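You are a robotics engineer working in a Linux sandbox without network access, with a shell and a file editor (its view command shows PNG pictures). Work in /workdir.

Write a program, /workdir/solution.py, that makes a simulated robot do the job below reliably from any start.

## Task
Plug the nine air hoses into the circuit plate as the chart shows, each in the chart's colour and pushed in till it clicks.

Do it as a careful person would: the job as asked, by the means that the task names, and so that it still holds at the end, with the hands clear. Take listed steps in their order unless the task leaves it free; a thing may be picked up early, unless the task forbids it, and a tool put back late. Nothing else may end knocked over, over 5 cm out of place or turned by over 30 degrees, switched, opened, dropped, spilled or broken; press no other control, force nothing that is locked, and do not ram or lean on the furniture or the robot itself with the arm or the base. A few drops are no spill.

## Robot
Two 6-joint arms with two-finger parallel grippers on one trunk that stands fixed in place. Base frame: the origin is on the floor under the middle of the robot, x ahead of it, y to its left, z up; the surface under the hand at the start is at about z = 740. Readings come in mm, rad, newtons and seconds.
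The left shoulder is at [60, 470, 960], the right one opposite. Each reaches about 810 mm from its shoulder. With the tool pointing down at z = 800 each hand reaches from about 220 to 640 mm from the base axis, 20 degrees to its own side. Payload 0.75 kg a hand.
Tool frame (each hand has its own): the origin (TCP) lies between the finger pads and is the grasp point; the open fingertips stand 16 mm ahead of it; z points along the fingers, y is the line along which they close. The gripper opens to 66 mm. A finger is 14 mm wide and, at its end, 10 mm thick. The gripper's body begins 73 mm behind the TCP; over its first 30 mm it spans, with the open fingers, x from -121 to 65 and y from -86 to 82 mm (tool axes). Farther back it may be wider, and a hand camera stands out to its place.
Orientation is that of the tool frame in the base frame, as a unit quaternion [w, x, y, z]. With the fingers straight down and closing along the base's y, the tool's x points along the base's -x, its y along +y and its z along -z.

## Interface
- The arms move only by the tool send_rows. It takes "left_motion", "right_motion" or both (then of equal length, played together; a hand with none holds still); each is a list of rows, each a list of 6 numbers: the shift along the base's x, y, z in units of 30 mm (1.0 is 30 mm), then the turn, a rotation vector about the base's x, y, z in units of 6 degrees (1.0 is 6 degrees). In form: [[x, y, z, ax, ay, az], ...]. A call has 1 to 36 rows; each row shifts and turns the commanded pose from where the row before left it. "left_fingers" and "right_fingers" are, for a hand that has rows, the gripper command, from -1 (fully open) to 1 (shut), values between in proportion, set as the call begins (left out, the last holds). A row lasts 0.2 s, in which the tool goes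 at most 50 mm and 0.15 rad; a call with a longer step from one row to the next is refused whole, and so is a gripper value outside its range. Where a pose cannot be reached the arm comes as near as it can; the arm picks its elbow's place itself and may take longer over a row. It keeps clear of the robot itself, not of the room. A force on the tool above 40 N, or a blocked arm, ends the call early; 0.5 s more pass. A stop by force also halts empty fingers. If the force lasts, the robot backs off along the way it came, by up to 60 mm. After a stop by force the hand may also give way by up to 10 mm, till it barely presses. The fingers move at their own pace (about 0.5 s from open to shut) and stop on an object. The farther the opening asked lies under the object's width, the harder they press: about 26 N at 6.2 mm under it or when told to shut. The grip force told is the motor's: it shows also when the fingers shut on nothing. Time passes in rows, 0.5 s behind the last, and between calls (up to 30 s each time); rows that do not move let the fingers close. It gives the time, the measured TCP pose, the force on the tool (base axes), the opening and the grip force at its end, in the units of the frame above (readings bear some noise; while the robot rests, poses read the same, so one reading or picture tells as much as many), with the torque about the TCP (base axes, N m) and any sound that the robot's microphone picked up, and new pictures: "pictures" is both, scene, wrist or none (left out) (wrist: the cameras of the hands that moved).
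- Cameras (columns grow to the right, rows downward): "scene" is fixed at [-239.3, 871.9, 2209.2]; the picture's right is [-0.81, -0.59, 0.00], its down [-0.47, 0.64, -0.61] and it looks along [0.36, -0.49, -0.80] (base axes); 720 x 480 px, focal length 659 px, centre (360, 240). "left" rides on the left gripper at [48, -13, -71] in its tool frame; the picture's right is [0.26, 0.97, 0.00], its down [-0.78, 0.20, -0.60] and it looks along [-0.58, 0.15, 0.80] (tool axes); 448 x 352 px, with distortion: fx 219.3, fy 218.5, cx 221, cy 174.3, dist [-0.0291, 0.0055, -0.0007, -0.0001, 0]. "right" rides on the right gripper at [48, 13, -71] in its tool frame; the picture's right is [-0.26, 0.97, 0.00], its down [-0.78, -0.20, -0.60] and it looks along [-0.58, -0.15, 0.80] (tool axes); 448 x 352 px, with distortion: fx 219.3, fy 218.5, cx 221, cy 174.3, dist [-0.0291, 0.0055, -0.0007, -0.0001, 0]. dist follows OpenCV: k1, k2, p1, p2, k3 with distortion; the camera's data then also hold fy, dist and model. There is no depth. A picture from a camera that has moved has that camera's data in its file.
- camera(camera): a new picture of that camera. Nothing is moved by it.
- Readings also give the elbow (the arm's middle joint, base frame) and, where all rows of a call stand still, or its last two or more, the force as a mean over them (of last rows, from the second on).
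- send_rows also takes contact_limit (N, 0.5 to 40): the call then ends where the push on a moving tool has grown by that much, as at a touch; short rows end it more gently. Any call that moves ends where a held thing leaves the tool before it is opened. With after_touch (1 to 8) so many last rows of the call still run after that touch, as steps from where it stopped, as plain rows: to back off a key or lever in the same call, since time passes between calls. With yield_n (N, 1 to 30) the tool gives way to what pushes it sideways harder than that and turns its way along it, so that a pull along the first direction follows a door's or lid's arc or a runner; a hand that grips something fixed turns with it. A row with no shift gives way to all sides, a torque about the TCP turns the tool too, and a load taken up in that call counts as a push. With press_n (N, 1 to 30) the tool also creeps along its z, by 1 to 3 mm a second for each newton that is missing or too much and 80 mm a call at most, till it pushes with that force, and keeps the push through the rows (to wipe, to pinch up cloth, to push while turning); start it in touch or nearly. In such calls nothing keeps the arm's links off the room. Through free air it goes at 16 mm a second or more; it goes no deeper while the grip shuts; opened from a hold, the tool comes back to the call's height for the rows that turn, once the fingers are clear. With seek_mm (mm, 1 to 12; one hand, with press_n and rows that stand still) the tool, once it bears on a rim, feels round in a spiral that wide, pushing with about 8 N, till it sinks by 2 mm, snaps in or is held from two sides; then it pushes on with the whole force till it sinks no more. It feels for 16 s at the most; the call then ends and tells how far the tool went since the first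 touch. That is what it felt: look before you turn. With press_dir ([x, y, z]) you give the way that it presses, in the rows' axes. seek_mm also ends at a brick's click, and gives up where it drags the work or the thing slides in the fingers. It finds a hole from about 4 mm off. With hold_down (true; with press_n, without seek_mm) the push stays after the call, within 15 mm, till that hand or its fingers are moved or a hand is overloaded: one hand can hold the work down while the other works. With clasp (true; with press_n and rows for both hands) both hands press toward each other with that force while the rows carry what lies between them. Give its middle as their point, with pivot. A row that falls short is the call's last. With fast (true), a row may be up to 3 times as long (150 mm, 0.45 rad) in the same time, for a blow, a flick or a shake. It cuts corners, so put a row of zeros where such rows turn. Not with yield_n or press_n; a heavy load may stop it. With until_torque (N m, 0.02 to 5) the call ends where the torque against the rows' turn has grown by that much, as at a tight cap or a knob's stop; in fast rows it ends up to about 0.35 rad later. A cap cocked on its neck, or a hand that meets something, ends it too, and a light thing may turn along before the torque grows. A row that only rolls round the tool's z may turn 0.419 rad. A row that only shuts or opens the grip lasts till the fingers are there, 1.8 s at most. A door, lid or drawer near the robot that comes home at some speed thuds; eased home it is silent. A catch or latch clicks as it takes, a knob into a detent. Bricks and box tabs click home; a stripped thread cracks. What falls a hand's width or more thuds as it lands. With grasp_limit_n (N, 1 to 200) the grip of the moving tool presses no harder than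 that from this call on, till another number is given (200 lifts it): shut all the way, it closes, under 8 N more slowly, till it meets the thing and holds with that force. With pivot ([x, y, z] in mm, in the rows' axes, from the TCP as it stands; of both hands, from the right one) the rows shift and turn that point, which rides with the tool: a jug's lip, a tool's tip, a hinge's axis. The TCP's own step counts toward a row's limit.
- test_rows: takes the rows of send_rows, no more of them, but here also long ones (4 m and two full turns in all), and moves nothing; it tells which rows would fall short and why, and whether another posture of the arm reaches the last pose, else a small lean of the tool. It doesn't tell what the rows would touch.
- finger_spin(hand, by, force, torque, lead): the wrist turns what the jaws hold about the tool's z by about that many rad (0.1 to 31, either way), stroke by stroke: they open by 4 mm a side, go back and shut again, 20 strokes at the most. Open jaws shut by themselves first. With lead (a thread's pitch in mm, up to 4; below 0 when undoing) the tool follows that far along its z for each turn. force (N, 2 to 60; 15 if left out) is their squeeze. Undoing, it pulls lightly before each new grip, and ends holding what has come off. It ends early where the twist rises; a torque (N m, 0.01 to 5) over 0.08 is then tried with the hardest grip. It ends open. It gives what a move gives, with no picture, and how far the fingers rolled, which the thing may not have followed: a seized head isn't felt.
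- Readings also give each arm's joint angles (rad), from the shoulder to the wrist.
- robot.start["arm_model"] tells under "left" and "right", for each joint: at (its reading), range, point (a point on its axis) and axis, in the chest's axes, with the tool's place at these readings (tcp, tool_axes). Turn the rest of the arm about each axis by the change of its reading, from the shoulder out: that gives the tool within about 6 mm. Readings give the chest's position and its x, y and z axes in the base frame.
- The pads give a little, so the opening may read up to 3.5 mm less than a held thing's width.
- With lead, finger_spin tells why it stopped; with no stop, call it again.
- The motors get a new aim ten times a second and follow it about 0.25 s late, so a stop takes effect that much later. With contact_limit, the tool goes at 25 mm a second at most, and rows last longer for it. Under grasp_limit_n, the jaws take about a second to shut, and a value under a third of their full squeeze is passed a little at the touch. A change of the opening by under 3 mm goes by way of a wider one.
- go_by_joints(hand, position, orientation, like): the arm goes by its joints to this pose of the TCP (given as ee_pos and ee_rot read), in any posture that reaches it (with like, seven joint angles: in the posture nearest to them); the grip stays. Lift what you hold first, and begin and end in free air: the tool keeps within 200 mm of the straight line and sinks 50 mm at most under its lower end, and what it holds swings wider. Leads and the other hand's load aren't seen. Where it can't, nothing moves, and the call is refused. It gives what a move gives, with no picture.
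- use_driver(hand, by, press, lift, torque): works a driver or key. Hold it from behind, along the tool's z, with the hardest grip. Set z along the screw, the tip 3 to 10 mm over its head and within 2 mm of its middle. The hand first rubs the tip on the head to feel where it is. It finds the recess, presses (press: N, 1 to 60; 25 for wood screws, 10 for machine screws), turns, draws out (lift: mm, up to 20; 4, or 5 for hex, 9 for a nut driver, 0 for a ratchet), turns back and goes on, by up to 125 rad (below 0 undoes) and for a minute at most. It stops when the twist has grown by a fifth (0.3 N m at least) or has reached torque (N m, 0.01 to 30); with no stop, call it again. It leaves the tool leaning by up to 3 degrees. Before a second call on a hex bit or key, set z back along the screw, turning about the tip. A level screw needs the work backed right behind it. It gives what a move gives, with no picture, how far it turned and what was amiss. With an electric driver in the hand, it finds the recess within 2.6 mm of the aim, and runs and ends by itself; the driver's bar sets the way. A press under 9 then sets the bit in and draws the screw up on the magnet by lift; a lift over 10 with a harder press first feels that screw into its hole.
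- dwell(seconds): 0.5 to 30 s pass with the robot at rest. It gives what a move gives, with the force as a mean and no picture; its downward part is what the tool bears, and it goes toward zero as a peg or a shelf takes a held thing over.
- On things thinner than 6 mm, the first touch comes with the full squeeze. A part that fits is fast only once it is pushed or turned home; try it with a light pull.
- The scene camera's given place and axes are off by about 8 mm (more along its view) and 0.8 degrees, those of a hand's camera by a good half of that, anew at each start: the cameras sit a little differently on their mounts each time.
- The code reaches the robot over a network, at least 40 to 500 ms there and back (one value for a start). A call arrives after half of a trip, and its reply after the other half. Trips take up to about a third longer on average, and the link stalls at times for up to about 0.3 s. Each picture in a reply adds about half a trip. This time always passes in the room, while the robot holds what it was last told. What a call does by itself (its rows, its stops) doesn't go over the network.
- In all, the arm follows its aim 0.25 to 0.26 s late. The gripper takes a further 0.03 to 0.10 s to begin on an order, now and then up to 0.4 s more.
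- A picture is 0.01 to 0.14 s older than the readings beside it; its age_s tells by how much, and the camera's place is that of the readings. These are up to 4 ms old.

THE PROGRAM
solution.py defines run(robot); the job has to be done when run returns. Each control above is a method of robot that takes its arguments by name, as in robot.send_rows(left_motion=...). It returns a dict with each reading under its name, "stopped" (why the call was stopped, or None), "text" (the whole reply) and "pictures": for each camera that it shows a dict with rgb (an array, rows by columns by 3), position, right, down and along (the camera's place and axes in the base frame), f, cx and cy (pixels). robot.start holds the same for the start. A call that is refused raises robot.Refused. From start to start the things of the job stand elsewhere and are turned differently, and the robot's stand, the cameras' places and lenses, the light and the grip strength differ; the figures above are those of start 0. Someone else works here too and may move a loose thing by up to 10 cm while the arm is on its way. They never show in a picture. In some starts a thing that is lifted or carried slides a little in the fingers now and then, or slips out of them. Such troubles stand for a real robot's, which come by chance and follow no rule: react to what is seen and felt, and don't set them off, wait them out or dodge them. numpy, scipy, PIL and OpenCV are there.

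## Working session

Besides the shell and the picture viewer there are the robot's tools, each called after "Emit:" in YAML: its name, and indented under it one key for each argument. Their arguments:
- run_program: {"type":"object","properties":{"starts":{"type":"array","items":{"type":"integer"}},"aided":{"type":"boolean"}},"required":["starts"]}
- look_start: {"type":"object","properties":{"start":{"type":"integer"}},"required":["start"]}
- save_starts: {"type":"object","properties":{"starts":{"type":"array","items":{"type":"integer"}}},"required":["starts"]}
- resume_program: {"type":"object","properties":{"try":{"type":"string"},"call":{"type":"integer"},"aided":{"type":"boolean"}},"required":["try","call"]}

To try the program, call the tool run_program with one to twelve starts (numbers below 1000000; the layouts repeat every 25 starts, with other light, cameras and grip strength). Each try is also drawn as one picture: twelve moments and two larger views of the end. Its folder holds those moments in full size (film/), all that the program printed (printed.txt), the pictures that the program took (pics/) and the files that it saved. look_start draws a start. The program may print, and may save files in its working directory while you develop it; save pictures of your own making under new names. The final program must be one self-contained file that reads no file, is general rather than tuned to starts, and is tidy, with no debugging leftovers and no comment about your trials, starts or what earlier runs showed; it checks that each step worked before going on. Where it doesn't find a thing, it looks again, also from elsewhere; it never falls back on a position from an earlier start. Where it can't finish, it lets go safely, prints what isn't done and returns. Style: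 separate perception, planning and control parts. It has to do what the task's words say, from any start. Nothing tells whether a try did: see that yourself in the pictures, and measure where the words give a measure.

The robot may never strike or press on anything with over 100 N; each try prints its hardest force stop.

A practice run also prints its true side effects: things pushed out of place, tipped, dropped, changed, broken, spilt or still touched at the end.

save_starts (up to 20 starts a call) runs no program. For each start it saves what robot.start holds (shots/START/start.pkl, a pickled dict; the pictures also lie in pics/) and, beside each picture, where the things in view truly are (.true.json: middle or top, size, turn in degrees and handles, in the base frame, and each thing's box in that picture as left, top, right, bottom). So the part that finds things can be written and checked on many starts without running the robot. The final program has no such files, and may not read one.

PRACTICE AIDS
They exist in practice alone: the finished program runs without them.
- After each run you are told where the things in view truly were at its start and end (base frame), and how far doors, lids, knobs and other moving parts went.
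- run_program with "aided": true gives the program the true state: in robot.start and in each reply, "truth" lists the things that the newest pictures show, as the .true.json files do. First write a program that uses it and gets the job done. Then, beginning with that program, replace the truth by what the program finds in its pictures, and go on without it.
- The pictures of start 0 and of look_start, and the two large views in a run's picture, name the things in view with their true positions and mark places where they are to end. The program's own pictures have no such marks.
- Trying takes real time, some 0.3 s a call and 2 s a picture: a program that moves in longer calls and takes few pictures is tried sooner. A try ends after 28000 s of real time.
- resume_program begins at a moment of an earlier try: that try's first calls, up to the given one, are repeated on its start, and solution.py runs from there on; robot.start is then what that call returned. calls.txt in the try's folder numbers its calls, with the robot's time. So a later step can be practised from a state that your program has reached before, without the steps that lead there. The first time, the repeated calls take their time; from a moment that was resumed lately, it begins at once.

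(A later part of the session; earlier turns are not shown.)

```bash
cd /workdir; cat src/f_job.py
```

```text
# =============================================================================
# Control: the skills
# =============================================================================

# Views of the plate for the left hand (mirrored for the right): place from the plate's origin, azimuth and tilt.
PLATE_VIEWS = [((-30, 90, 108), -20, 0), ((-10, 60, 98), -55, 10), ((0, 60, 68), -80, 45),
               ((-30, 30, 68), -15, 45), ((20, 150, 108), -95, 10)]
# Where to look for hoses on the table, from the plate's origin, for the left hand (mirrored for the right).
TABLE_VIEWS = [(-30, 345), (150, 345), (-60, 460), (130, 460), (-80, 250), (260, 330),
               (60, 260), (40, 420), (250, 480), (-110, 370)]


class Skills:
    """What the two hands can do with a hose. Every skill checks its result and raises Trouble if it fails."""

    def __init__(self, rig):
        self.rig = rig
        self.seated = set()                             # ports that have their plug
        self.unchecked = set()                          # those of them that have to be looked at
        self.grips = {hand: None for hand in HANDS}     # the plug that a hand holds, in its tool frame
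        self.colour, self.ports = None, ()              # of the hose in hand
        self.setbacks = []
        self.dropped_at = None                          # where the hose in hand has left the fingers
        self.sighted = {}                               # for each colour, where plugs of it were last seen
        self.random = np.random.default_rng(0)

    @property
    def scene(self):
        return Scene(self.rig.calibration.plate(), self.seated, self.setbacks)

    def begin(self, colour, ports):
        self.colour, self.ports, self.setbacks, self.dropped_at = colour, ports, [], None

    def setback(self, hand, message):
        """Remember the pose at which a step has failed, and return the Trouble to raise."""
        self.setbacks.append((hand, self.rig.pose(hand)))
        return Trouble(message)

    @contextmanager
    def planned(self, postures):
        """Should the enclosed step fail, its hands' planned postures count as setbacks too."""
        try:
            yield
        except Trouble:
            self.setbacks += [(hand, forward(hand, q)) for hand, q in postures.items()]
            raise

    def holders(self):
        """The hands that hold the hose, going by their openings."""
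        for hand, grip in self.grips.items():
            if grip and self.rig.width(hand) < 1.2:
                self.grips[hand], self.dropped_at = None, self.rig.pose(hand).p
            elif grip and self.rig.width(hand) < 7 and not by_the_neck(grip):
                self.grips[hand] = NECK_GRIP
        return [hand for hand in HANDS if self.grips[hand]]

    def require_hold(self, *hands):
        if not set(hands) <= set(self.holders()):
            raise Trouble('the hose has slipped out of the fingers')

    def require_no_slip(self):
        """Every hand that has shut its fingers has to hold the hose still."""
        self.require_hold(*(hand for hand in HANDS if self.rig.openings[hand] == 0))

    def anchors(self):
        """The ports in which the hose in hand is seated."""
        return [name for name in self.ports if name in self.seated]

    def rivals(self):
        """For each other unfinished hose of the colour in hand, the ports in which it is seated."""
        return [self.seated.intersection(ports) for colour, *ports in CHART
                if colour == self.colour and tuple(ports) != self.ports and not self.seated.issuperset(ports)]

    def doubted(self):
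        """The ports that have to be looked at; a plug that is pulled out of any of them pops."""
        if self.rig.heard('pop'):
            self.unchecked = set(self.seated)
        return self.unchecked

    # ---- moving about ----

    def move(self, paths, speed, openings=None):
        """Follow paths; hands that meet something go back the way they came."""
        mishap = self.rig.follow(paths, speed, openings)
        if mishap:
            troubles = [self.setback(hand, f'a move has failed: {mishap}') for hand in paths]
            if 'left the tool' not in mishap:
                self.rig.follow(stretches(paths, self.rig.progress(paths), 0), 60.0)
            raise troubles[0]

    def travel(self, goals, speed=160.0, openings=None):
        """Take hands to one of their goal postures, clear of the scene and without stretching the hose."""
        rig, scene, grips = self.rig, self.scene, {hand: self.grips[hand] for hand in self.holders()}
        widths = {hand: HOLDING if hand in grips else max(rig.openings[hand], (openings or {}).get(hand, 0))
                  for hand in HANDS}
        paths = route(scene, {hand: rig.posture(hand) for hand in HANDS}, goals, widths,
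                      hose_load(scene, self.colour, grips, self.anchors()))
        self.move(paths, min(speed, 120.0) if set(grips) & set(goals) else speed, openings)
        for hand in rig.adrift & set(goals):
            rig.go_by_joints(hand, paths[hand][-1])

    def glide(self, goals, speed=80.0):
        """Take hands to poses along straight lines."""
        self.move({hand: straight_path(hand, self.rig.posture(hand), goal) for hand, goal in goals.items()}, speed)

    def rest(self, *hands):
        self.travel({hand: rest_postures(self.scene, hand) for hand in hands}, 200.0)

    def withdraw(self, hand):
        """Draw the empty fingers back and go out of the way."""
        for goal in way_back(self.scene, hand, self.rig.pose(hand), self.rig.openings[hand]):
            self.glide({hand: goal})
        self.rest(hand)

    def regroup(self):
        """After a failed step, take empty hands out of the way and raise the others off the plate."""
        rig = self.rig
        rig.wait(1.0)
        holders = self.holders()
        for hand in HANDS:
            away = norm(rig.pose(hand).p - forward(hand, rest_postures(self.scene, hand)[0]).p) > 30
            if hand not in holders and (away or rig.openings[hand] == 0):
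                rig.fingers(hand, max(rig.openings[hand], RELEASE_OPENING))
                self.withdraw(hand)
        rise = TABLE_Z + PORT_HEIGHT + 70 - min((rig.pose(hand).p[2] for hand in holders), default=np.inf)
        if rise > 5:
            self.glide({hand: rig.pose(hand).shifted(rise * UP) for hand in holders}, 60.0)
        for hand in holders:
            self.inspect_grip(hand)

    # ---- looking ----

    def survey(self, hand):
        """Find the plate and calibrate an arm on its ports."""
        calibration, good = self.rig.calibration, 0
        for count, (place, azimuth, tilt) in enumerate(PLATE_VIEWS * 4):
            offset = np.multiply(place, [1, SIDE[hand], 1]) + (count >= 5) * self.random.uniform([-60, -60, 0], 60)
            pose = Pose(calibration.plate().p + offset, leaning(np.radians(azimuth) * SIDE[hand], np.radians(tilt)))
            self.travel({hand: postures_near(hand, pose)}, 200.0)
            picture = self.rig.look(hand)
            good += calibration.search(picture) if good < 2 else len(calibration.learn(picture, 8)) >= 3
            if good == len(PLATE_VIEWS):
                calibration.refit()
                return self.rest(hand)
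        raise Trouble(f'the {hand} camera does not find the plate')

    def look_down(self, place, distance):
        """A picture of a place on the table, by the hand on that side."""
        hand = 'left' if place[1] > self.scene.plate.p[1] else 'right'
        if norm((self.rig.pose(OTHER[hand]).p - place)[:2]) < 300:
            self.rest(OTHER[hand])
        distance += 80 * over_plate(self.scene, place, 25)
        self.travel({hand: viewing_postures(hand, np.r_[place[:2], TABLE_Z], distance)}, 200.0, {hand: FULL_OPENING})
        return self.rig.look(hand)

    def find_hose(self):
        """Look over the table, first where the colour was last seen, for plugs: those seen, and the easiest pick."""
        scene, lead, length = self.scene, self.sighted.get(self.colour), HOSE_LENGTH[self.colour]
        views = [np.r_[scene.plate.p[:2] + [x, y * side], TABLE_Z] for x, y in TABLE_VIEWS for side in (-1, 1)]
        if lead is not None:
            views = [lead] + sorted(views, key=lambda view: norm(view - lead))
        anchors = [scene.port(name) for ports in self.rivals() for name in ports]
        seen, options, visited = [], [], []
        while views and len(visited) < 30 and cheapest(options)[0] >= 15 * min(len(options), 8):
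            view = views.pop(0)
            if not on_bench(scene, view) or any(norm(view - other) < 50 for other in visited):
                continue
            visited.append(view)
            picture = self.look_down(view, 235)
            plugs = {colour: [plug for plug in lying_plugs(picture, colour) if on_table(scene, picture, plug)]
                     for colour in TINTS}
            for colour in plugs:
                places = [plug.centre for plug in plugs[colour] if not plug.doubtful]
                if places:
                    self.sighted[colour] = np.mean(places, axis=0)
            free = [plug for plug in plugs[self.colour] if all(norm(plug.tail - anchor) > length for anchor in anchors)]
            seen += free
            options.append(plan_pick(scene, free, sum(plugs.values(), [])))
            views = [np.r_[plug.point(along)[:2], TABLE_Z] for plug in free for along in (0, -length - 40)] + views
        return seen, cheapest(options)

    def find_pinch(self, plug):
        """Look along the hose of a lying plug for the easiest place to pinch it."""
        picture = self.look_down(plug.point(-0.5 * HOSE_LENGTH[self.colour]), 280)
        self.rest(picture.hand)
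        return plan_pinch(self.scene.in_detail(), hose_stretches(picture, self.colour, plug))

    def look_twice(self, place):
        """Two pictures of a place on the plate from a little apart."""
        rig, hand = self.rig, 'left' if place[1] > 0 else 'right'
        self.travel({hand: viewing_postures(hand, place, 260)}, 200.0, {hand: FULL_OPENING})
        pictures = [rig.look(hand)]
        self.travel({hand: [shifted_posture(hand, rig.posture(hand), 70 * SIDE[hand] * rig.pose(hand).R[:, 1])]})
        pictures.append(rig.look(hand))
        self.rest(hand)
        return pictures

    def find_loose(self, centre, reaching):
        """Look round a place for a plug of the hose in hand, however it lies, that is in no port."""
        scene, colour, options, pictures = self.scene.in_detail(), self.colour, [], []
        anchors = [seated_plug(scene.port(name)) for name in self.anchors()]
        for count, place in enumerate([centre] + places_round(centre, [110], [0])[::2], 1):
            pictures += self.look_twice(place)
            for plug in loose_plugs(pictures[-2:], colour, scene.seated_plugs()):
                distance, height = norm(plug.centre - centre), plug.centre[2] - TABLE_Z
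                foreign = anchors and (height < 13 and self.rivals() or distance > HOSE_LENGTH[colour] + 45)
                note('loose', P(plug), plug.doubtful, bool(foreign))
                if foreign or not on_bench(scene, plug.centre):
                    continue
                if anchors:
                    earlier = [picture for picture in pictures[:-2] if picture.shows([plug.tail, anchors[0].tail], 40).all()]
                    plug, hose, merit = with_hose(earlier[-2:] + pictures[-2:], colour, plug, anchors[0])
                else:
                    hose, merit = trace_neck(pictures[-2:], colour, plug), 1.0
                cost, option = plan_retrieval(scene, plug, hose, reaching)
                note('cost', cost, 'merit', merit, P(plug), plug.doubtful, hose[::16].round())
                options.append((cost + 0.1 * distance + 40 * (height < 22) + 500 * shortfall(merit, 0.8), option))
            if cheapest(options)[0] < 25 + 15 * count:
                break
        return chosen(cheapest([option for option in options if option[0] < 250]), f'take the loose {colour} hose')

    def check_ports(self, names):
        """Look at doubted ports with a free hand; one that is seen to be empty counts as not done."""
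        rig, free = self.rig, [hand for hand in HANDS if hand not in self.holders()]
        for name in sorted(names, key=PORT_NAMES.index) * 3:
            scene, poses = self.scene, {hand: rig.pose(hand) for hand in HANDS}
            view = name in self.doubted() and plan_view(scene, scene.port(name), free, poses)[1]
            if not view:
                continue
            hand, q = view
            self.travel({hand: [q]}, 200.0, {hand: FULL_OPENING})
            picture = rig.look(hand)
            self.setbacks.append((hand, rig.pose(hand)))
            self.rest(hand)
            for port in list(self.unchecked):
                empty = find_port(picture, scene.port(port), 3) is not None
                if empty != shows_barrel(picture, PORT_COLOURS[port], seated_plug(scene.port(port))):
                    note('checked', port, not empty)
                    self.unchecked.remove(port)
                    if empty:
                        self.seated.remove(port)
        note('unchecked', self.unchecked)
        self.unchecked -= set(names)

    def review(self):
        """Look at every port that counts as done."""
        self.unchecked = set(self.seated)
        self.check_ports(set(self.seated))

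    def sight_lying(self, hand, expected):
        """A closer look at a plug that has been seen on the table."""
        plugs = lying_plugs(self.rig.look(hand), self.colour)
        distance, plug = cheapest([(norm(plug.centre - expected.centre), plug) for plug in plugs])
        if distance < 20 and plug.doubtful and plug.axis @ expected.axis < 0:
            plug = plug.reversed()
        if distance > 20 or plug.axis @ expected.axis < 0.8:
            raise Trouble('the plug is not where it was')
        return plug

    def sight_hanging(self, hand, expected):
        """The free plug of the hose that the other hand holds, and the picture of it; it may still be swinging."""
        tolerance = min(28 + 4 * len(self.setbacks), 70) if self.anchors() else 70
        for _ in range(3):
            self.require_hold(OTHER[hand])
            picture = self.rig.look(hand)
            plug = hanging_plug(picture, self.colour, expected, tolerance, self.scene.seated_plugs())
            note('hanging', plug and P(plug))
            if plug:
                return plug, picture
            self.rig.wait(1.5)
        raise self.setback(hand, 'the hanging plug is not in view')

    def sight_offered(self, hand, expected, grip):
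        """The plug that the other hand offers, and the plug at which to aim `grip` to take it."""
        if self.anchors() and by_the_neck(grip):
            plug, pictures = expected, [self.rig.look(either) for either in HANDS]
        else:
            plug, *pictures = self.sight_hanging(hand, expected)
        if by_the_neck(grip):
< truncated lines 282-382 >
...nchors() else Plug(handover.place, -UP)
            self.travel({taker: [posture_near(taker, stand_off(goal(), STAND_OFFS[0]), handover.taking)]},
                        openings={taker: FULL_OPENING})
            plug, target = self.sight_offered(taker, target, grip)
            if not self.anchors() and not handover.suits(goal()):
                note('SHIFT', handover.place - plug.centre)
                self.glide({holder: rig.pose(holder).shifted(handover.place - plug.centre)}, 30.0)
                plug, target = self.sight_offered(taker, Plug(handover.place, plug.axis), grip)
            for stage, calm in zip(STAND_OFFS[1:], (12, 6)):
                for _ in range(4):
                    self.glide({taker: stand_off(goal(), stage)})
                    before, (plug, target) = target, self.sight_offered(taker, plug, grip)
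                    if norm(target.centre - before.centre) < calm:
                        break
                    rig.wait(1.0)
            rig.settle(taker, goal(), 1.5, 3)
            self.close(taker, target)
        if not self.anchors():
            self.glide({holder: rig.pose(holder).shifted(-45 * UP)})

    def let_go(self, hand, opening=RELEASE_OPENING):
        self.rig.fingers(hand, opening)
        self.grips[hand] = None
        self.withdraw(hand)

    def pass_on(self, hand, site):
        """With both hands on the hose, leave it hanging from the other one."""
        holder = OTHER[hand]
        handover = chosen(plan_handover(self.scene, self.colour, holder, self.grips[holder], self.grips[hand], site),
                          'pass the hose on')
        self.travel({hand: [handover.taking], holder: [shifted_posture(holder, handover.holding, -40 * UP)]})
        self.require_hold(holder)
        self.let_go(hand, FULL_OPENING)

    def put_down(self):
        """Let go of the hose in hand; one that is in no port is laid on the table beside the plate."""
        holders = self.holders()
        for hand in holders[1:]:
            self.let_go(hand)
        if holders and not self.anchors():
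            hand = holders[0]
            plug = Plug(np.r_[self.scene.plate.p[:2] + [-40, 300 * SIDE[hand]], TABLE_Z + 30], [-1, 0, 0])
            pose = pose_around(plug, AIR_GRIP, 0)
            self.travel({hand: postures_near(hand, pose.shifted([80, 0, HOSE_LENGTH[self.colour]]))})
            self.glide({hand: pose})
        for hand in holders[:1]:
            self.let_go(hand)

    # ---- plugging in ----

    def bring_first(self, hand, ports):
        """Bring a hand's plug over the first port, and the other end near it."""
        other = OTHER[hand]
        way, waiting = chosen(plan_first_plug(self.scene, self.colour, hand, ports, self.grips), f'reach {ports[0]}')
        self.travel({hand: [way.over(100)], other: [shifted_posture(other, waiting, 55 * UP)]})
        self.require_hold(hand, other)
        self.glide({hand: forward(hand, way.over(45)), other: forward(other, waiting)})
        return way

    def bring_second(self, hand, name):
        way = chosen(cheapest(ways_to(self.scene, hand, name, self.grips[hand])), f'reach {name}')
        self.travel({hand: [way.over(90)]}, 90.0)
        return way

    def tip(self, hand):
        return self.rig.pose(hand).to_world(self.grips[hand].tip)

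    def plug_in(self, way):
        """Guide the plug to its port by the camera, feel for the hole and push till it clicks."""
        rig, hand, port, search = self.rig, way.hand, way.port, HoleSearch(way.azimuth)

        def aim(height):
            return pose_around(plug_over(port + search.best(), height), steered(self.grips[hand]), way.azimuth)

        for attempt in range(9):
            if attempt % 3 == 0:
                self.glide({hand: aim(18)}, 60.0)
                self.require_hold(hand)
                picture = rig.look(hand)
                fit = fit_for_plugging(self.inspect_grip(hand, picture), 2.7 if self.anchors() else 0.8)
                port, _ = rig.calibration.port_as_seen(picture, way.name, self.seated)
                note('held', P(self.grips[hand]), 'port', _, port - way.port)
                if not fit:
                    raise Trouble('the plug has shifted in the fingers')
            for height in (9, 4, 4):
                if rig.nudge(hand, rig.pose(hand).step_to(aim(height)))['stopped']:
                    raise self.setback(hand, f'the way to {way.name} is blocked')
                if height < 9 and norm((aim(height).p - rig.pose(hand).p)[:2]) < 1.3:
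                    break
            note('above', (self.tip(hand) - port) @ about_z(way.azimuth), 'for', search.best() @ about_z(way.azimuth))
            rig.heard('snap')
            rig.exert(hand, aim(-1.5).p - rig.pose(hand).p, [-2 * UP])
            landing = self.tip(hand) - port
            note('landing', landing @ about_z(way.azimuth))
            if self.seat(hand, port):
                note('SEATED', way.name, hand, attempt, landing @ about_z(way.azimuth), (self.tip(hand) - port) @ about_z(way.azimuth))
                self.seated.add(way.name)
                rig.exert(hand, 0 * UP, [0 * UP])
                return
            search.missed(landing)
        raise self.setback(hand, f'the plug does not click into {way.name}')

    def seat(self, hand, port):
        """Push the plug home, or else draw it out again. True if the port has taken it."""
        if self.push_home(hand, port):
            return True
        if self.holds_against(hand, port, 3, (4,)):
            note('JAMMED')
            self.rig.exert(hand, 0 * UP, [0 * UP])
            self.rig.fingers(hand, RELEASE_OPENING)         # let go, the plug rights itself in the port
            self.rig.fingers(hand, 0)
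            self.require_hold(hand)
            self.inspect_grip(hand)
            if self.push_home(hand, port):
                return True
            if self.holds_against(hand, port, PIN_LENGTH + 0.5, (4, 6, 8)):       # home, though no click was heard
                note('SILENT')
                self.work(hand, -2.0, -13, False)
                return True
        self.draw_out(hand, port)
        return False

    def work(self, hand, shift, force, stuck):
        """Push or pull a plug along its pin; a stuck one is rocked to all sides meanwhile."""
        ahead, aside, _ = about_z(heading(self.rig.pose(hand).R[:, 2])).T
        sways = [-ahead, ahead, -aside, aside] if stuck else []
        self.rig.exert(hand, shift * UP, [force * UP + 6.0 * sway for sway in sways] + [force * UP])
        self.require_hold(hand)
        if by_the_neck(self.grips[hand]):
            raise Trouble('the plug has slid through the fingers')

    def push_home(self, hand, port):
        """Push ever harder while the pin sinks into the port. True at the click, False if it bears on the rim."""
        stuck = False
        for force in (5, 8, 11, 13, 15, 17, 17):
            before, rocked = self.tip(hand)[2], stuck
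            self.work(hand, -2.0, -force, stuck)
            offset = self.tip(hand) - port
            note('push', force, offset)
            if self.rig.heard('snap'):
                return True
            stuck = before - self.tip(hand)[2] < 0.7
            if rocked and stuck and offset[2] > -2.5 or offset[2] < -PIN_LENGTH - 4 or norm(offset[:2]) > 7:
                break
        return False

    def holds_against(self, hand, port, depth, pulls):
        """Whether the pin is in the port by some depth and stays there against light pulls."""
        start = self.tip(hand) - port
        if start[2] > -depth or norm(start[:2]) > 4.5:
            return False
        for force in pulls:
            self.work(hand, 5.0, force, False)
            if (self.tip(hand) - port)[2] > start[2] + 1.5 + 0.25 * force:
                return False
        return True

    def draw_out(self, hand, port):
        """Lift a plug that has not clicked clear of its port."""
        def inside():
            return self.tip(hand)[2] < port[2] + 4

        for force in (5, 7, 9, 12, 12):
            if inside():
                self.work(hand, 3.0, force, force > 7)
        if inside():
            raise self.setback(hand, 'the plug is stuck in its port without a click')


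# =============================================================================
# Control: the job
# =============================================================================

class Job:
    """Works through the chart, choosing each step from what the hands hold and which ports are done."""

    TURNS = 20                  # at one hose or another
    FAILURES_PER_HOSE = 3
    STEPS_PER_HOSE = 24
    AWKWARD = 220               # the cost of a pick beyond which the hose is rather pulled clear first
    OUT_OF_REACH = 400          # the cost of reaching a port beyond which the hose is rather left to the other hand
    TROUBLES_PER_HOLD = 4       # after so many, a hose that is in no port is put down and taken afresh

    def __init__(self, robot):
        self.skills = Skills(Rig(robot))
        self.roles = {}
        self.failures = Counter()

    def run(self):
        skills = self.skills
        if any(self.attempt(self.prepare) for _ in range(3)):
            for colour, ports in itertools.islice(iter(self.next_hose, None), self.TURNS):
                self.connect(colour, ports)
                self.failures[ports] += not skills.seated.issuperset(ports)
                if skills.doubted() or not self.next_hose():
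                    self.attempt(skills.review)
        self.attempt(skills.regroup)
        for colour, ports in self.unfinished():
            print(f'Not done: the {colour} hose from {ports[0]} to {ports[1]}.')
        if not self.unfinished():
            print('All nine hoses are plugged in.')

    def unfinished(self):
        return [(colour, tuple(ports)) for colour, *ports in CHART if not self.skills.seated.issuperset(ports)]

    def next_hose(self):
        """The hose to work on: of those that have failed least often, first one with an end in a port."""
        return min((hose for hose in self.unfinished() if self.failures[hose[1]] < self.FAILURES_PER_HOSE), default=None,
                   key=lambda hose: (self.failures[hose[1]], self.skills.seated.isdisjoint(hose[1])))

    def attempt(self, action):
        try:
            action()
        except (Trouble, self.skills.rig.robot.Refused) as trouble:
            print(f'Setback: {trouble}')
            return False
        return True

    def prepare(self):
        skills = self.skills
        for hand in HANDS:
            skills.rig.go_by_joints(hand, min(rest_postures(skills.scene, hand), key=strain))
        for hand in HANDS:
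            skills.survey(hand)

    def connect(self, colour, ports):
        """Plug in one hose, or leave it safely."""
        skills, troubles = self.skills, 0
        skills.begin(colour, ports)
        for _ in range(self.STEPS_PER_HOSE):
            if not self.attempt(self.step):
                troubles += 1
                self.attempt(skills.regroup)
                if troubles % self.TROUBLES_PER_HOLD == 0 and not skills.anchors():
                    self.attempt(skills.put_down)
                    self.roles.pop(ports, None)
            if skills.seated.issuperset(ports) or troubles == 3 * self.TROUBLES_PER_HOLD:
                break
        if not self.attempt(skills.put_down):
            for hand in skills.holders():
                self.attempt(lambda: skills.let_go(hand))

    def step(self):
        """Do the next thing for the hose in hand."""
        skills = self.skills
        skills.require_no_slip()
        if skills.anchors():
            self.step_to_second_port()
        else:
            self.step_to_first_port()

    def step_to_first_port(self):
        skills = self.skills
        colour, ports, scene, grips, holders = skills.colour, skills.ports, skills.scene, skills.grips, skills.holders()
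        if ports not in self.roles:
            self.roles[ports] = chosen(plan_roles(scene, colour, ports), f'reach {ports[0]} and {ports[1]}')
        (first, name), (second, last) = self.roles[ports]
        site = (scene.port(name) + scene.port(last)) / 2
        wanted = {hand: AIR_GRIP if hand in (first, second) else NECK_GRIP for hand in HANDS}
        amiss = [hand for hand in holders
                 if not (by_the_neck(grips[hand]) if wanted[hand] is NECK_GRIP else fit_for_plugging(grips[hand]))]
        if not holders:
            self.fetch()
        elif len(holders) == 1:
            hand = holders[0]
            skills.hand_over(chosen(plan_handover(scene, colour, hand, grips[hand], wanted[OTHER[hand]], site), 'hand over'))
        elif amiss:
            skills.pass_on(amiss[0], site)
        else:
            skills.plug_in(skills.bring_first(first, (name, last)))
            skills.let_go(first)

    def step_to_second_port(self):
        skills = self.skills
        colour, scene, grips, holders = skills.colour, skills.scene, skills.grips, skills.holders()
        anchor, = skills.anchors()
        name, = set(skills.ports) - {anchor}
        necks = [hand for hand in holders if by_the_neck(grips[hand])]
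        ready = [hand for hand in holders if fit_for_plugging(grips[hand], 2.0)]
        if len(holders) == 2:
            skills.let_go(OTHER[(ready or necks or holders)[0]])
        elif anchor in skills.doubted():
            skills.check_ports([anchor])
            if holders and not skills.anchors():
                skills.lift(holders[0])
        elif not holders:
            skills.retrieve(scene.port(anchor), reaching_costs(scene, name))
        elif reaching_costs(scene, name)[OTHER[necks[0]] if necks else holders[0]] > self.OUT_OF_REACH:
            skills.let_go(holders[0])
        elif ready:
            skills.plug_in(skills.bring_second(ready[0], name))
            skills.let_go(ready[0])
        else:
            hand = holders[0]
            skills.hand_over(chosen(plan_anchored_handover(scene, colour, hand, grips[hand], anchor), 'change grips'))

    def fetch(self):
        """Get a hose in hand: one that has fallen on the plate, or else one from the table."""
        skills = self.skills
        middle, fallen = skills.scene.plate.to_world([40, 0, 0]), skills.dropped_at
        skills.dropped_at = None
        if fallen is not None and abs(fallen[1] - middle[1]) < 220:
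            skills.retrieve(np.r_[fallen[:2], middle[2]], dict.fromkeys(HANDS, 0))
            return
        seen, pick = skills.find_hose()
        if not seen:
            skills.retrieve(middle, dict.fromkeys(HANDS, 0))
            return
        if pick[0] > self.AWKWARD:
            cost, pinch = skills.find_pinch(max(seen, key=lambda plug: plug.quality - plug.doubtful))
            if self.AWKWARD + cost < pick[0]:
                skills.pull_clear(*pinch)
                return
        skills.pick(*chosen(pick, f'pick a {skills.colour} hose'))


def run(robot):
    Job(robot).run()
```

```bash
cd /workdir; sed -n 275,390p src/f_job.py
```

```text
    def sight_offered(self, hand, expected, grip):
        """The plug that the other hand offers, and the plug at which to aim `grip` to take it."""
        if self.anchors() and by_the_neck(grip):
            plug, pictures = expected, [self.rig.look(either) for either in HANDS]
        else:
            plug, *pictures = self.sight_hanging(hand, expected)
        if by_the_neck(grip):
            note('neck', neck_place(pictures, self.colour, plug, NECK) - plug.point(-NECK))
        return plug, neck_target(plug, neck_place(pictures, self.colour, plug, NECK)) if by_the_neck(grip) else plug

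    def inspect_grip(self, hand, picture=None):
        """Measure anew how the plug sits in the fingers."""
        if not by_the_neck(self.grips[hand]):
            picture = picture or self.rig.look(hand)
            self.grips[hand] = held_plug(picture, self.colour, self.rig.pose(hand), self.grips[hand])
        return self.grips[hand]

    # ---- taking hold and letting go ----

    def close(self, hand, plug):
        """Shut the fingers on a plug or on its hose's neck."""
        grip = plug.carried(self.rig.pose(hand).inverse())
        self.rig.fingers(hand, 0)
        narrowest, widest = (1.2, 10) if by_the_neck(grip) else (9.5, 16)
        if not narrowest < self.rig.width(hand) < widest:
            raise self.setback(hand, 'the fingers have missed the plug')
        self.grips[hand] = grip
        self.inspect_grip(hand)

    def lower(self, hand, goal, height):
        """Bring the fingers down to a height over their goal, unless they meet something."""
        rig = self.rig
        if not postures(hand, goal):
            raise Trouble('the hose lies out of reach')
        if rig.pose(hand).p[2] > goal.p[2] + height + 20:
            self.glide({hand: goal.shifted(height * UP)}, 60.0)
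        else:
            rig.settle(hand, goal.shifted(height * UP), 1.5, 2)
        if rig.force(hand)[2] > 12 and rig.pose(hand).p[2] > goal.p[2] + height + 3:
            raise Trouble('something is in the way of the fingers')

    def pick(self, plug, hand, grip, q):
        """Pick a hose off the table by one end and lift it till it hangs."""
        rig = self.rig
        if rig.pose(OTHER[hand]).p[2] < 1000:
            self.rest(OTHER[hand])
        with self.planned({hand: q}):
            self.travel({hand: [shifted_posture(hand, q, 50 * UP)]}, openings={hand: PICK_OPENING})
            for height in (14, 5):
                plug = self.sight_lying(hand, plug)
                goal = pose_around(plug, grip, heading(-plug.axis))
                self.lower(hand, goal, height)
            rig.settle(hand, goal, 1.2, 2)
            self.close(hand, plug)
        self.glide({hand: goal.shifted(70 * UP - 25 * plug.axis)})
        self.lift(hand)

    def lift(self, hand):
        self.travel({hand: [lifted_posture(hand, self.rig.posture(hand), HOSE_LENGTH[self.colour])]})
        self.require_hold(hand)

    def pull_clear(self, hand, q):
        """Pinch a hose whose plugs cannot be picked where they lie, and drag it towards the open table."""
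        rig, plate, goal = self.rig, self.scene.plate, forward(hand, q)
        with self.planned({hand: q}):
            self.travel({hand: [shifted_posture(hand, q, 60 * UP)]}, openings={hand: PINCH_OPENING})
            self.lower(hand, goal, 25)
            self.lower(hand, goal, 10)
            rig.settle(hand, goal, 1.2, 3)
            rig.fingers(hand, 0)
            if rig.width(hand) < 1.2:
                raise Trouble('the fingers have missed the hose')
        shift = 80 * unit((plate.to_world([40, 400 * np.sign(goal.p[1] - plate.p[1]), 0]) - goal.p) * [0.5, 1, 0])
        self.glide({hand: goal.shifted(shift + 12 * UP)}, 50.0)
        self.let_go(hand)

    def retrieve(self, centre, reaching):
        """Take hold again of a hose that has come to rest near a place on the plate."""
        rig = self.rig
        target, hand, grip, q = self.find_loose(centre, reaching)
        note('retrieve', P(target), hand, P(grip), q)
        azimuth = heading(forward(hand, q).R[:, 1]) - np.pi / 2
        with self.planned({hand: q}):
            self.travel({hand: [posture_near(hand, stand_off(forward(hand, q), (85, 0)), q)]}, openings={hand: PICK_OPENING})
            for back in (30, 8):
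                self.glide({hand: stand_off(pose_around(target, grip, azimuth), (back, 0))}, 10.0 + back)
                if not by_the_neck(grip):
                    target = fit_plug([rig.look(hand)], self.colour, target, near_prior(target, 2.5, 0.06), 10)
                    note('refit', P(target))
                    if target.quality < 0.3:
                        raise Trouble('the plug is not where it was')
                else: note('look', rig.look(hand).hand)
            rig.settle(hand, pose_around(target, grip, azimuth), 1.5, 3)
            self.close(hand, target)
        self.glide({hand: rig.pose(hand).shifted(60 * UP + 0.15 * (centre - rig.pose(hand).p))}, 50.0)
        if not self.anchors():
            self.lift(hand)

    def hand_over(self, handover):
        """Let the free plug hang where planned and take hold of it with the other hand."""
        rig, holder, taker, grip = self.rig, handover.holder, handover.taker, handover.grip

        def goal():
            return pose_around(target, grip, handover.azimuth)

        with self.planned({holder: handover.holding, taker: handover.taking}):
            self.travel({holder: [handover.holding]})
            target = self.grips[holder].carried(rig.pose(holder)) if self.anchors() else Plug(handover.place, -UP)
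            self.travel({taker: [posture_near(taker, stand_off(goal(), STAND_OFFS[0]), handover.taking)]},
                        openings={taker: FULL_OPENING})
            plug, target = self.sight_offered(taker, target, grip)
            if not self.anchors() and not handover.suits(goal()):
                note('SHIFT', handover.place - plug.centre)
                self.glide({holder: rig.pose(holder).shifted(handover.place - plug.centre)}, 30.0)
                plug, target = self.sight_offered(taker, Plug(handover.place, plug.axis), grip)
            for stage, calm in zip(STAND_OFFS[1:], (12, 6)):
```

```bash
cd /workdir; sed -n 1,360p src/d_plan.py
```

```text
# =============================================================================
# Planning: postures, obstacles and routes
# =============================================================================

FULL_OPENING = 66.0
PICK_OPENING = 28.0
PINCH_OPENING = 17.0
RELEASE_OPENING = 26.0
HOLDING = 2 * BARREL_RADIUS


class Trouble(Exception):
    """A step did not work out."""


def shortfall(value, wanted):
    return np.maximum(wanted - value, 0.0) ** 2


def cheapest(options, further=lambda option: 0.0):
    """The best of (cost, option) pairs; further(option) is a cost on top, worked out only where it matters."""
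    best = (np.inf, None)
    for cost, option in sorted(options, key=lambda pair: pair[0]):
        if cost > best[0] - 0.7:
            break
        best = min(best, (cost + further(option), option), key=lambda pair: pair[0])
    return best


def chosen(pair, purpose):
    if pair[1] is None:
        raise Trouble(f'no way found to {purpose}')
    return pair[1]


def strain(q, precise=False):
    """The cost of a posture near the arm's limits or folded up on itself; precise work also needs a bent wrist."""
    return (150 * shortfall(q[2], 0.7) + 400 * shortfall(2.5, q[2]) + 2000 * shortfall(JOINT_HIGH[1] - q[1], 0.17)
            + 0.3 * abs(q[3]) + 40 * np.sum(shortfall(2.4, np.abs(q[[3, 5]]))) + precise * 300 * shortfall(abs(q[4]), 0.3))


def postures_near(hand, pose):
    """The postures for a pose, drawn towards the shoulder as far as is needed to reach it easily."""
    homeward = unit(np.r_[(SHOULDER[hand] - pose.p)[:2], 0])
    for distance in range(0, 400, 10):
        options = [q for q in postures(hand, pose.shifted(homeward * distance)) if q[2] > 0.62]
        if options:
            return options
    raise Trouble(f'the {hand} arm cannot reach {pose.p.round()}')


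def posture_near(hand, pose, like=None):
    return min(postures_near(hand, pose), key=lambda q: strain(q) if like is None else norm(q - like))


def shifted_posture(hand, q, shift):
    """The posture like q that has the hand shifted, as far as the arm reaches."""
    return posture_near(hand, forward(hand, q).shifted(shift), q)


def posture_towards(hand, q, pose):
    """The posture close to q that comes nearest to a pose; the tool's turn gives way rather than its place."""
    weights, low, high = np.array([1.0] * 3 + [50.0] * 3), np.where(np.arange(6) == 2, 0.55, JOINT_LOW + 0.06), JOINT_HIGH - 0.06
    free = np.ones(6)
    for _ in range(4):
        J = arm_jacobian(hand, q) * weights[:, None] * free
        q = q + np.linalg.solve(J.T @ J + 200 * np.eye(6), J.T @ (weights * forward(hand, q).step_to(pose)))
        free *= (low < q) & (q < high)
        q = np.clip(q, low, high)
    return q


def straight_path(hand, start, goal, count=12):
    """Postures along the straight way from the posture `start` to the pose `goal`, without a flip of the wrist."""
    origin = forward(hand, start)
    step, path = origin.step_to(goal), [start]
    for share in np.arange(1, count + 1) / count:
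        pose = origin.moved(step * share)
        q = nearest_posture(hand, pose, path[-1], 0.0)
        path.append(posture_towards(hand, path[-1], pose) if q is None or np.abs(q - path[-1]).max() > 0.5 else q)
    return path


def along(path, share):
    """The posture a share of the way along a list of postures."""
    place = share * (len(path) - 1)
    index = min(int(place), len(path) - 2)
    return path[index] + (place - index) * (path[index + 1] - path[index])


def stretches(paths, first, last):
    """The parts of some hands' paths between two shares of the way."""
    return {hand: [along(path, share) for share in np.linspace(first, last, 17)] for hand, path in paths.items()}


@lru_cache(None)
def hand_shape(hand, opening, padding=0.0):
    """Boxes (middles and half sizes) that cover a hand, and points on their edges, in its tool frame."""
    camera = -13 * SIDE[hand]
    boxes = [[(-27, -86, -112), (22, 86, -76)], [(30, camera - 16, -98), (62, camera + 16, -72)],
             [(-121, -28, -140), (-60, 28, -105)], [(-60, -38, -235), (38, 38, -105)]]
    for sign in (1, -1):
        for half, thickness, back, front in ((7, 10, -6, FINGERTIP), (17, 16, -28, -6), (28, 27, -76, -28)):
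            inner, outer = sorted((sign * opening / 2, sign * (opening / 2 + thickness)))
            boxes.append([(-half, inner, back), (half, outer, front)])
    middles, halves = np.mean(boxes, axis=1), np.diff(boxes, axis=1)[:, 0] / 2
    halves[:4] += padding
    edges = np.array([s for s in itertools.product((-1, 0, 1), repeat=3) if s.count(0) < 2])
    return middles, halves, (middles[:, None] + halves[:, None] * edges).reshape(-1, 3)


def gaps_to_hand(hand, pose, opening, points, padding=0.0):
    """Signed distances from points to a hand."""
    middles, halves, _ = hand_shape(hand, opening, padding)
    beyond = np.abs(np.ascontiguousarray(pose.to_local(points).T) - middles[..., None]) - halves[..., None]
    return (np.sqrt(np.square(np.maximum(beyond, 0)).sum(1)) + np.minimum(beyond.max(1), 0)).min(0)


def hand_points(hand, pose, opening, padding=0.0):
    return pose.to_world(hand_shape(hand, opening, padding)[2])


def clash(poses, openings):
    """The cost of the hands coming near each other; their bodies need more room than their fingers."""
    if norm(poses['left'].p - poses['right'].p) > 450:
        return 0.0
    gap = min(gaps_to_hand(hand, poses[hand], openings[hand],
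                           hand_points(other, poses[other], openings[other], 8), 8).min() for hand, other in OTHER.items())
    return 0.5 * shortfall(gap, 8)


def platform_gap(hand, pose, opening):
    """The distance between a hand and the robot's own platform."""
    if pose.p[0] > PLATFORM_EDGE[0] + 250 or pose.p[2] > PLATFORM_EDGE[2] + 180:
        return np.inf
    edge = PLATFORM_EDGE + np.outer(pose.p[1] + np.arange(-200, 201, 10), [0, 1, 0])
    beyond = (hand_points(hand, pose, opening) - PLATFORM_EDGE)[:, [0, 2]]
    return min(gaps_to_hand(hand, pose, opening, edge).min(), beyond.max(1).min())


def slack(length, plugs):
    """How much longer a hose is than the way between two plugs."""
    first, second = (plug.point(-BARREL_HALF - FERRULE_LENGTH - 15) for plug in plugs)
    return length - norm(first - second)


def tautness(length, plugs):
    """The cost of stretching a hose between two plugs."""
    return 0.3 * shortfall(slack(length, plugs), 50)


def hose_room(plugs, length):
    """Points of the room that a hose takes between two upright plugs: its arch, leaning either way, and the eye in it."""
    first, second = (plug.tail for plug in plugs)
    t = np.linspace(0, 1, 13)[:, None]
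    chord = first + (second - first) * t * t * (3 - 2 * t)
    rises = np.arange(20, 130, 5)[:, None, None] * (4 * t * (1 - t)) ** 0.7
    lengths = np.linalg.norm(np.diff(chord + rises * UP, axis=1), axis=2).sum(1)
    rise, aside = rises[np.argmin(np.abs(lengths - length))], 0.35 * unit(np.cross(second - first, UP))
    return np.vstack([(chord + rise * lean)[1:-1] for lean in (UP, 0.94 * UP + aside, 0.94 * UP - aside, 0.6 * UP)])


def entanglement(hand, pose, opening, hose):
    """The cost of a hand's nearness to the points of hoses."""
    return 0.01 * shortfall(gaps_to_hand(hand, pose, opening, hose), 15).sum() if len(hose) else 0.0


def plug_over(port, height):
    """An upright plug whose tip is `height` over a port's mouth."""
    return Plug(port + (height + PIN_LENGTH + BARREL_HALF) * UP, -UP)


def seated_plug(port):
    return plug_over(port, -PIN_LENGTH)


class Scene:
    """What the hands have to keep clear of: table, wall, chart, plate and the hoses plugged so far."""

    def __init__(self, plate, seated=(), setbacks=(), boxes=PLATE_OUTLINE):
        self.plate = plate
        self.boxes = boxes
        self.seated = set(seated)
        self.setbacks = setbacks        # (hand, pose) at which a step has failed; the next plan differs
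        self.plugs = np.array([self.port(name) + height * UP for name in seated for height in (8, 19, 29)])
        self.hoses = np.vstack([np.empty((0, 3))] + [self.hose(ports[0]) for _, *ports in CHART])

    def port(self, name):
        return self.plate.to_world(PORT_LAYOUT[PORT_NAMES.index(name)])

    def hose(self, name):
        """The room taken by the hose of a port, if both its ends are in."""
        colour, *ports = next(hose for hose in CHART if name in hose)
        if not self.seated.issuperset(ports):
            return np.empty((0, 3))
        return hose_room([seated_plug(self.port(port)) for port in ports], HOSE_LENGTH[colour])

    def with_ports(self, *names):
        return Scene(self.plate, self.seated.union(names), self.setbacks, self.boxes)

    def seated_plugs(self):
        return [seated_plug(self.port(name)) for name in self.seated]

    def in_detail(self):
        return Scene(self.plate, self.seated, self.setbacks, PLATE_PARTS)

    def clearances(self, points):
        """How far points are over the table and the plate's fittings, and from the chart and the wall."""
        x, y, z = self.plate.to_local(points).T
        height = z + PORT_HEIGHT
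        beyond = np.array([-x, x, -y, y, z]) - (self.boxes * [-1, 1, -1, 1, 1])[..., None]
        return np.array([height, beyond.max(1).min(0),
                         np.maximum((225 - x) * 0.87 + height * 0.5, np.abs(y) - 250), y + 555]).min(1)

    def crowding(self, hand, pose, opening):
        """The cost of a hand's nearness to all that."""
        cost = shortfall(self.clearances(hand_points(hand, pose, opening)), [-1, 4, 15, 5]) @ [2, 1, 0.5, 0.1]
        cost += 0.5 * shortfall(platform_gap(hand, pose, opening), 12)
        if len(self.plugs):
            cost += 0.5 * shortfall(gaps_to_hand(hand, pose, opening, self.plugs).reshape(-1, 3).min(1) - 7, 10).sum()
        cost += entanglement(hand, pose, opening, self.hoses)
        failures = sum(np.exp(-norm(pose.step_to(failed) / ([35] * 3 + [0.3] * 3)) ** 2)
                       for failing, failed in self.setbacks if failing == hand)
        return float(cost + 6 * failures * (1 + failures))

    def obstruction(self, plug):
        """The cost of a carried plug's nearness to all that."""
        points = np.array([plug.tip, plug.centre])
        cost = shortfall(self.clearances(points)[1], 12)
        for others, weight in ((self.plugs, 0.3), (self.hoses, 0.03)):
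            if len(others):
                cost += weight * shortfall(np.linalg.norm(others[:, None] - points, axis=2).min(), 22)
        return float(cost)


def route(scene, starts, goals, openings, load):
    """Lists of postures that take the hands to `goals`, which gives each moving hand postures to choose from.

    load(poses, openings) is the cost of the hose in hand.
    """
    def effort(paths):
        return sum(np.abs(np.diff(path, axis=0)).sum() + strain(path[-1]) for path in paths.values())

    def risk(paths):
        total = 0.0
        for share in np.linspace(0, 1, 20)[1:-1]:
            poses = {hand: forward(hand, along(paths[hand], share) if hand in paths else starts[hand]) for hand in HANDS}
            total += clash(poses, openings) + load(poses, openings) + sum(
                scene.crowding(hand, poses[hand], openings[hand]) + 0.1 * shortfall(poses[hand].p[2], floors[hand])
                for hand in paths)
        return total / 4

    def detour(hand, path, rise, retreat, shares):
        start, goal = (forward(hand, q) for q in path)
        vias = []
        for share in shares:
            q = along(path, share)
            pose = forward(hand, q)
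            place = start.p + share * (goal.p - start.p) + rise * UP + retreat * unit(SHOULDER[hand] - pose.p)
            try:
                vias.append(posture_near(hand, Pose(place, pose.R), q))
            except Trouble:
                vias.append(q)
        return [path[0], *vias, path[1]]

    floors = {hand: min(forward(hand, starts[hand]).p[2], forward(hand, goals[hand][0]).p[2]) - 5 for hand in goals}
    direct = [{hand: [starts[hand], q] for hand, q in zip(goals, choice)} for choice in itertools.product(*goals.values())]
    detours = [{hand: detour(hand, path, rise, retreat, shares) for hand, path in paths.items()}
               for paths in sorted(direct, key=effort)[:2] for shares in ((0.25, 0.75), (0.05, 0.95))
               for rise, retreat in ((0, 0), (50, 0), (110, 0), (0, 30), (50, 50))]
    return cheapest([(effort(paths), paths) for paths in direct + detours], risk)[1]


# =============================================================================
# Planning: picking, handing over and plugging in
# =============================================================================

GRIP_ANGLE = np.radians(54)     # between the fingers and a held plug's pin
NECK = 50.0                     # how far behind a barrel's middle a helping hand holds the hose
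HANDOVER_Z = 985.0              # of a hanging plug: over all plugged hoses
HANG_AHEAD = 72.0               # how far ahead of the holding hand the free plug hangs
# The stages in which a hand comes up to a hanging plug: how far back it is along its fingers, and on the level.
STAND_OFFS = ((90, 10), (18, 18), (0, 0))


def grip_at(centre, angle, ahead=0.0):
    """A plug as it sits between the fingers, in the tool's frame."""
    axis = np.array([np.sin(angle), 0, np.cos(angle)])
    return Plug(centre + ahead * axis, axis)


def grip_angle(grip):
    return float(np.arctan2(grip.axis[0], grip.axis[2]))


def table_grip(angle):
    """The grip on a lying plug that has the fingertips' lower corners on the table."""
    depth = FINGER_HALF * abs(np.cos(angle)) + FINGERTIP * np.sin(angle) - BARREL_RADIUS - 0.5
    return grip_at([0, 0, depth / np.sin(angle)], angle)


def neck_grip(angle, depth=7.5):
    return grip_at([0, 0, depth], angle, NECK)


AIR_GRIP = grip_at([1.5, 0, 9.5], GRIP_ANGLE)
NECK_GRIP = neck_grip(GRIP_ANGLE)


def by_the_neck(grip):
    return grip.centre @ grip.axis > 0.8 * NECK


def free_length(colour, *grips):
    """A hose's length; held by the neck, it is like a shorter one held by the plug."""
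    return HOSE_LENGTH[colour] - (NECK - 6) * sum(by_the_neck(grip) for grip in grips)


def fit_for_plugging(grip, leeway=0.0):
    """Whether the fingers hold the barrel well, and they and the camera stay clear of the port; leeway runs up to 3."""
    foremost, deepest = np.array([[FINGER_HALF, 0, FINGERTIP], [-FINGER_HALF, 0, FINGERTIP]]) - grip.centre
    return (-0.17 - 0.03 * leeway < grip_angle(grip) - GRIP_ANGLE < 0.15 + 0.06 * leeway
            and -2 - 0.3 * leeway < foremost @ grip.axis < BARREL_HALF - 1.5 + 0.35 * leeway
            and np.cross(deepest, grip.axis)[1] > 3 - 0.7 * leeway)


def steered(grip):
    """The grip to aim by: a plug that sits far across the fingers goes in aslant, so that the camera clears the plate."""
    axis = about_y(-np.clip(grip_angle(grip) - GRIP_ANGLE - 0.12, 0, 0.12)) @ grip.axis
    return Plug(grip.tip - (BARREL_HALF + PIN_LENGTH) * axis, axis)


def pose_around(plug, grip, azimuth):
    """The tool's pose that has `plug` at `grip` in its frame, with the fingers closing across `azimuth`."""
    def frame(axis, across):
        across = unit(across - (across @ axis) * axis)
        return np.column_stack([across[[1, 2, 0]] * axis[[2, 0, 1]] - across[[2, 0, 1]] * axis[[1, 2, 0]], across, axis])

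    R = frame(plug.axis, about_z(azimuth)[:, 1]) @ frame(grip.axis, np.array([0, 1.0, 0])).T
    return Pose(plug.centre - R @ grip.centre, R)


def azimuths(hand, first, last, step):
    """Directions for a hand's fingers, given in degrees from straight ahead towards the other arm."""
    return -SIDE[hand] * np.radians(np.arange(first, last + 1, step))


def places_round(place, radii, heights):
    return [place + radius * about_z(turn)[:, 0] + height * UP
            for radius in radii for turn in np.radians(np.arange(0, 360, 30)) for height in heights]


def rest_postures(scene, hand):
    return postures_near(hand, Pose([scene.plate.p[0] - 30, 330 * SIDE[hand], 1030], leaning(-0.3 * SIDE[hand], 0.2)))


def on_bench(scene, place):
    """Whether a plug can lie at a place; the chart and the next bench have things of the same colours."""
```

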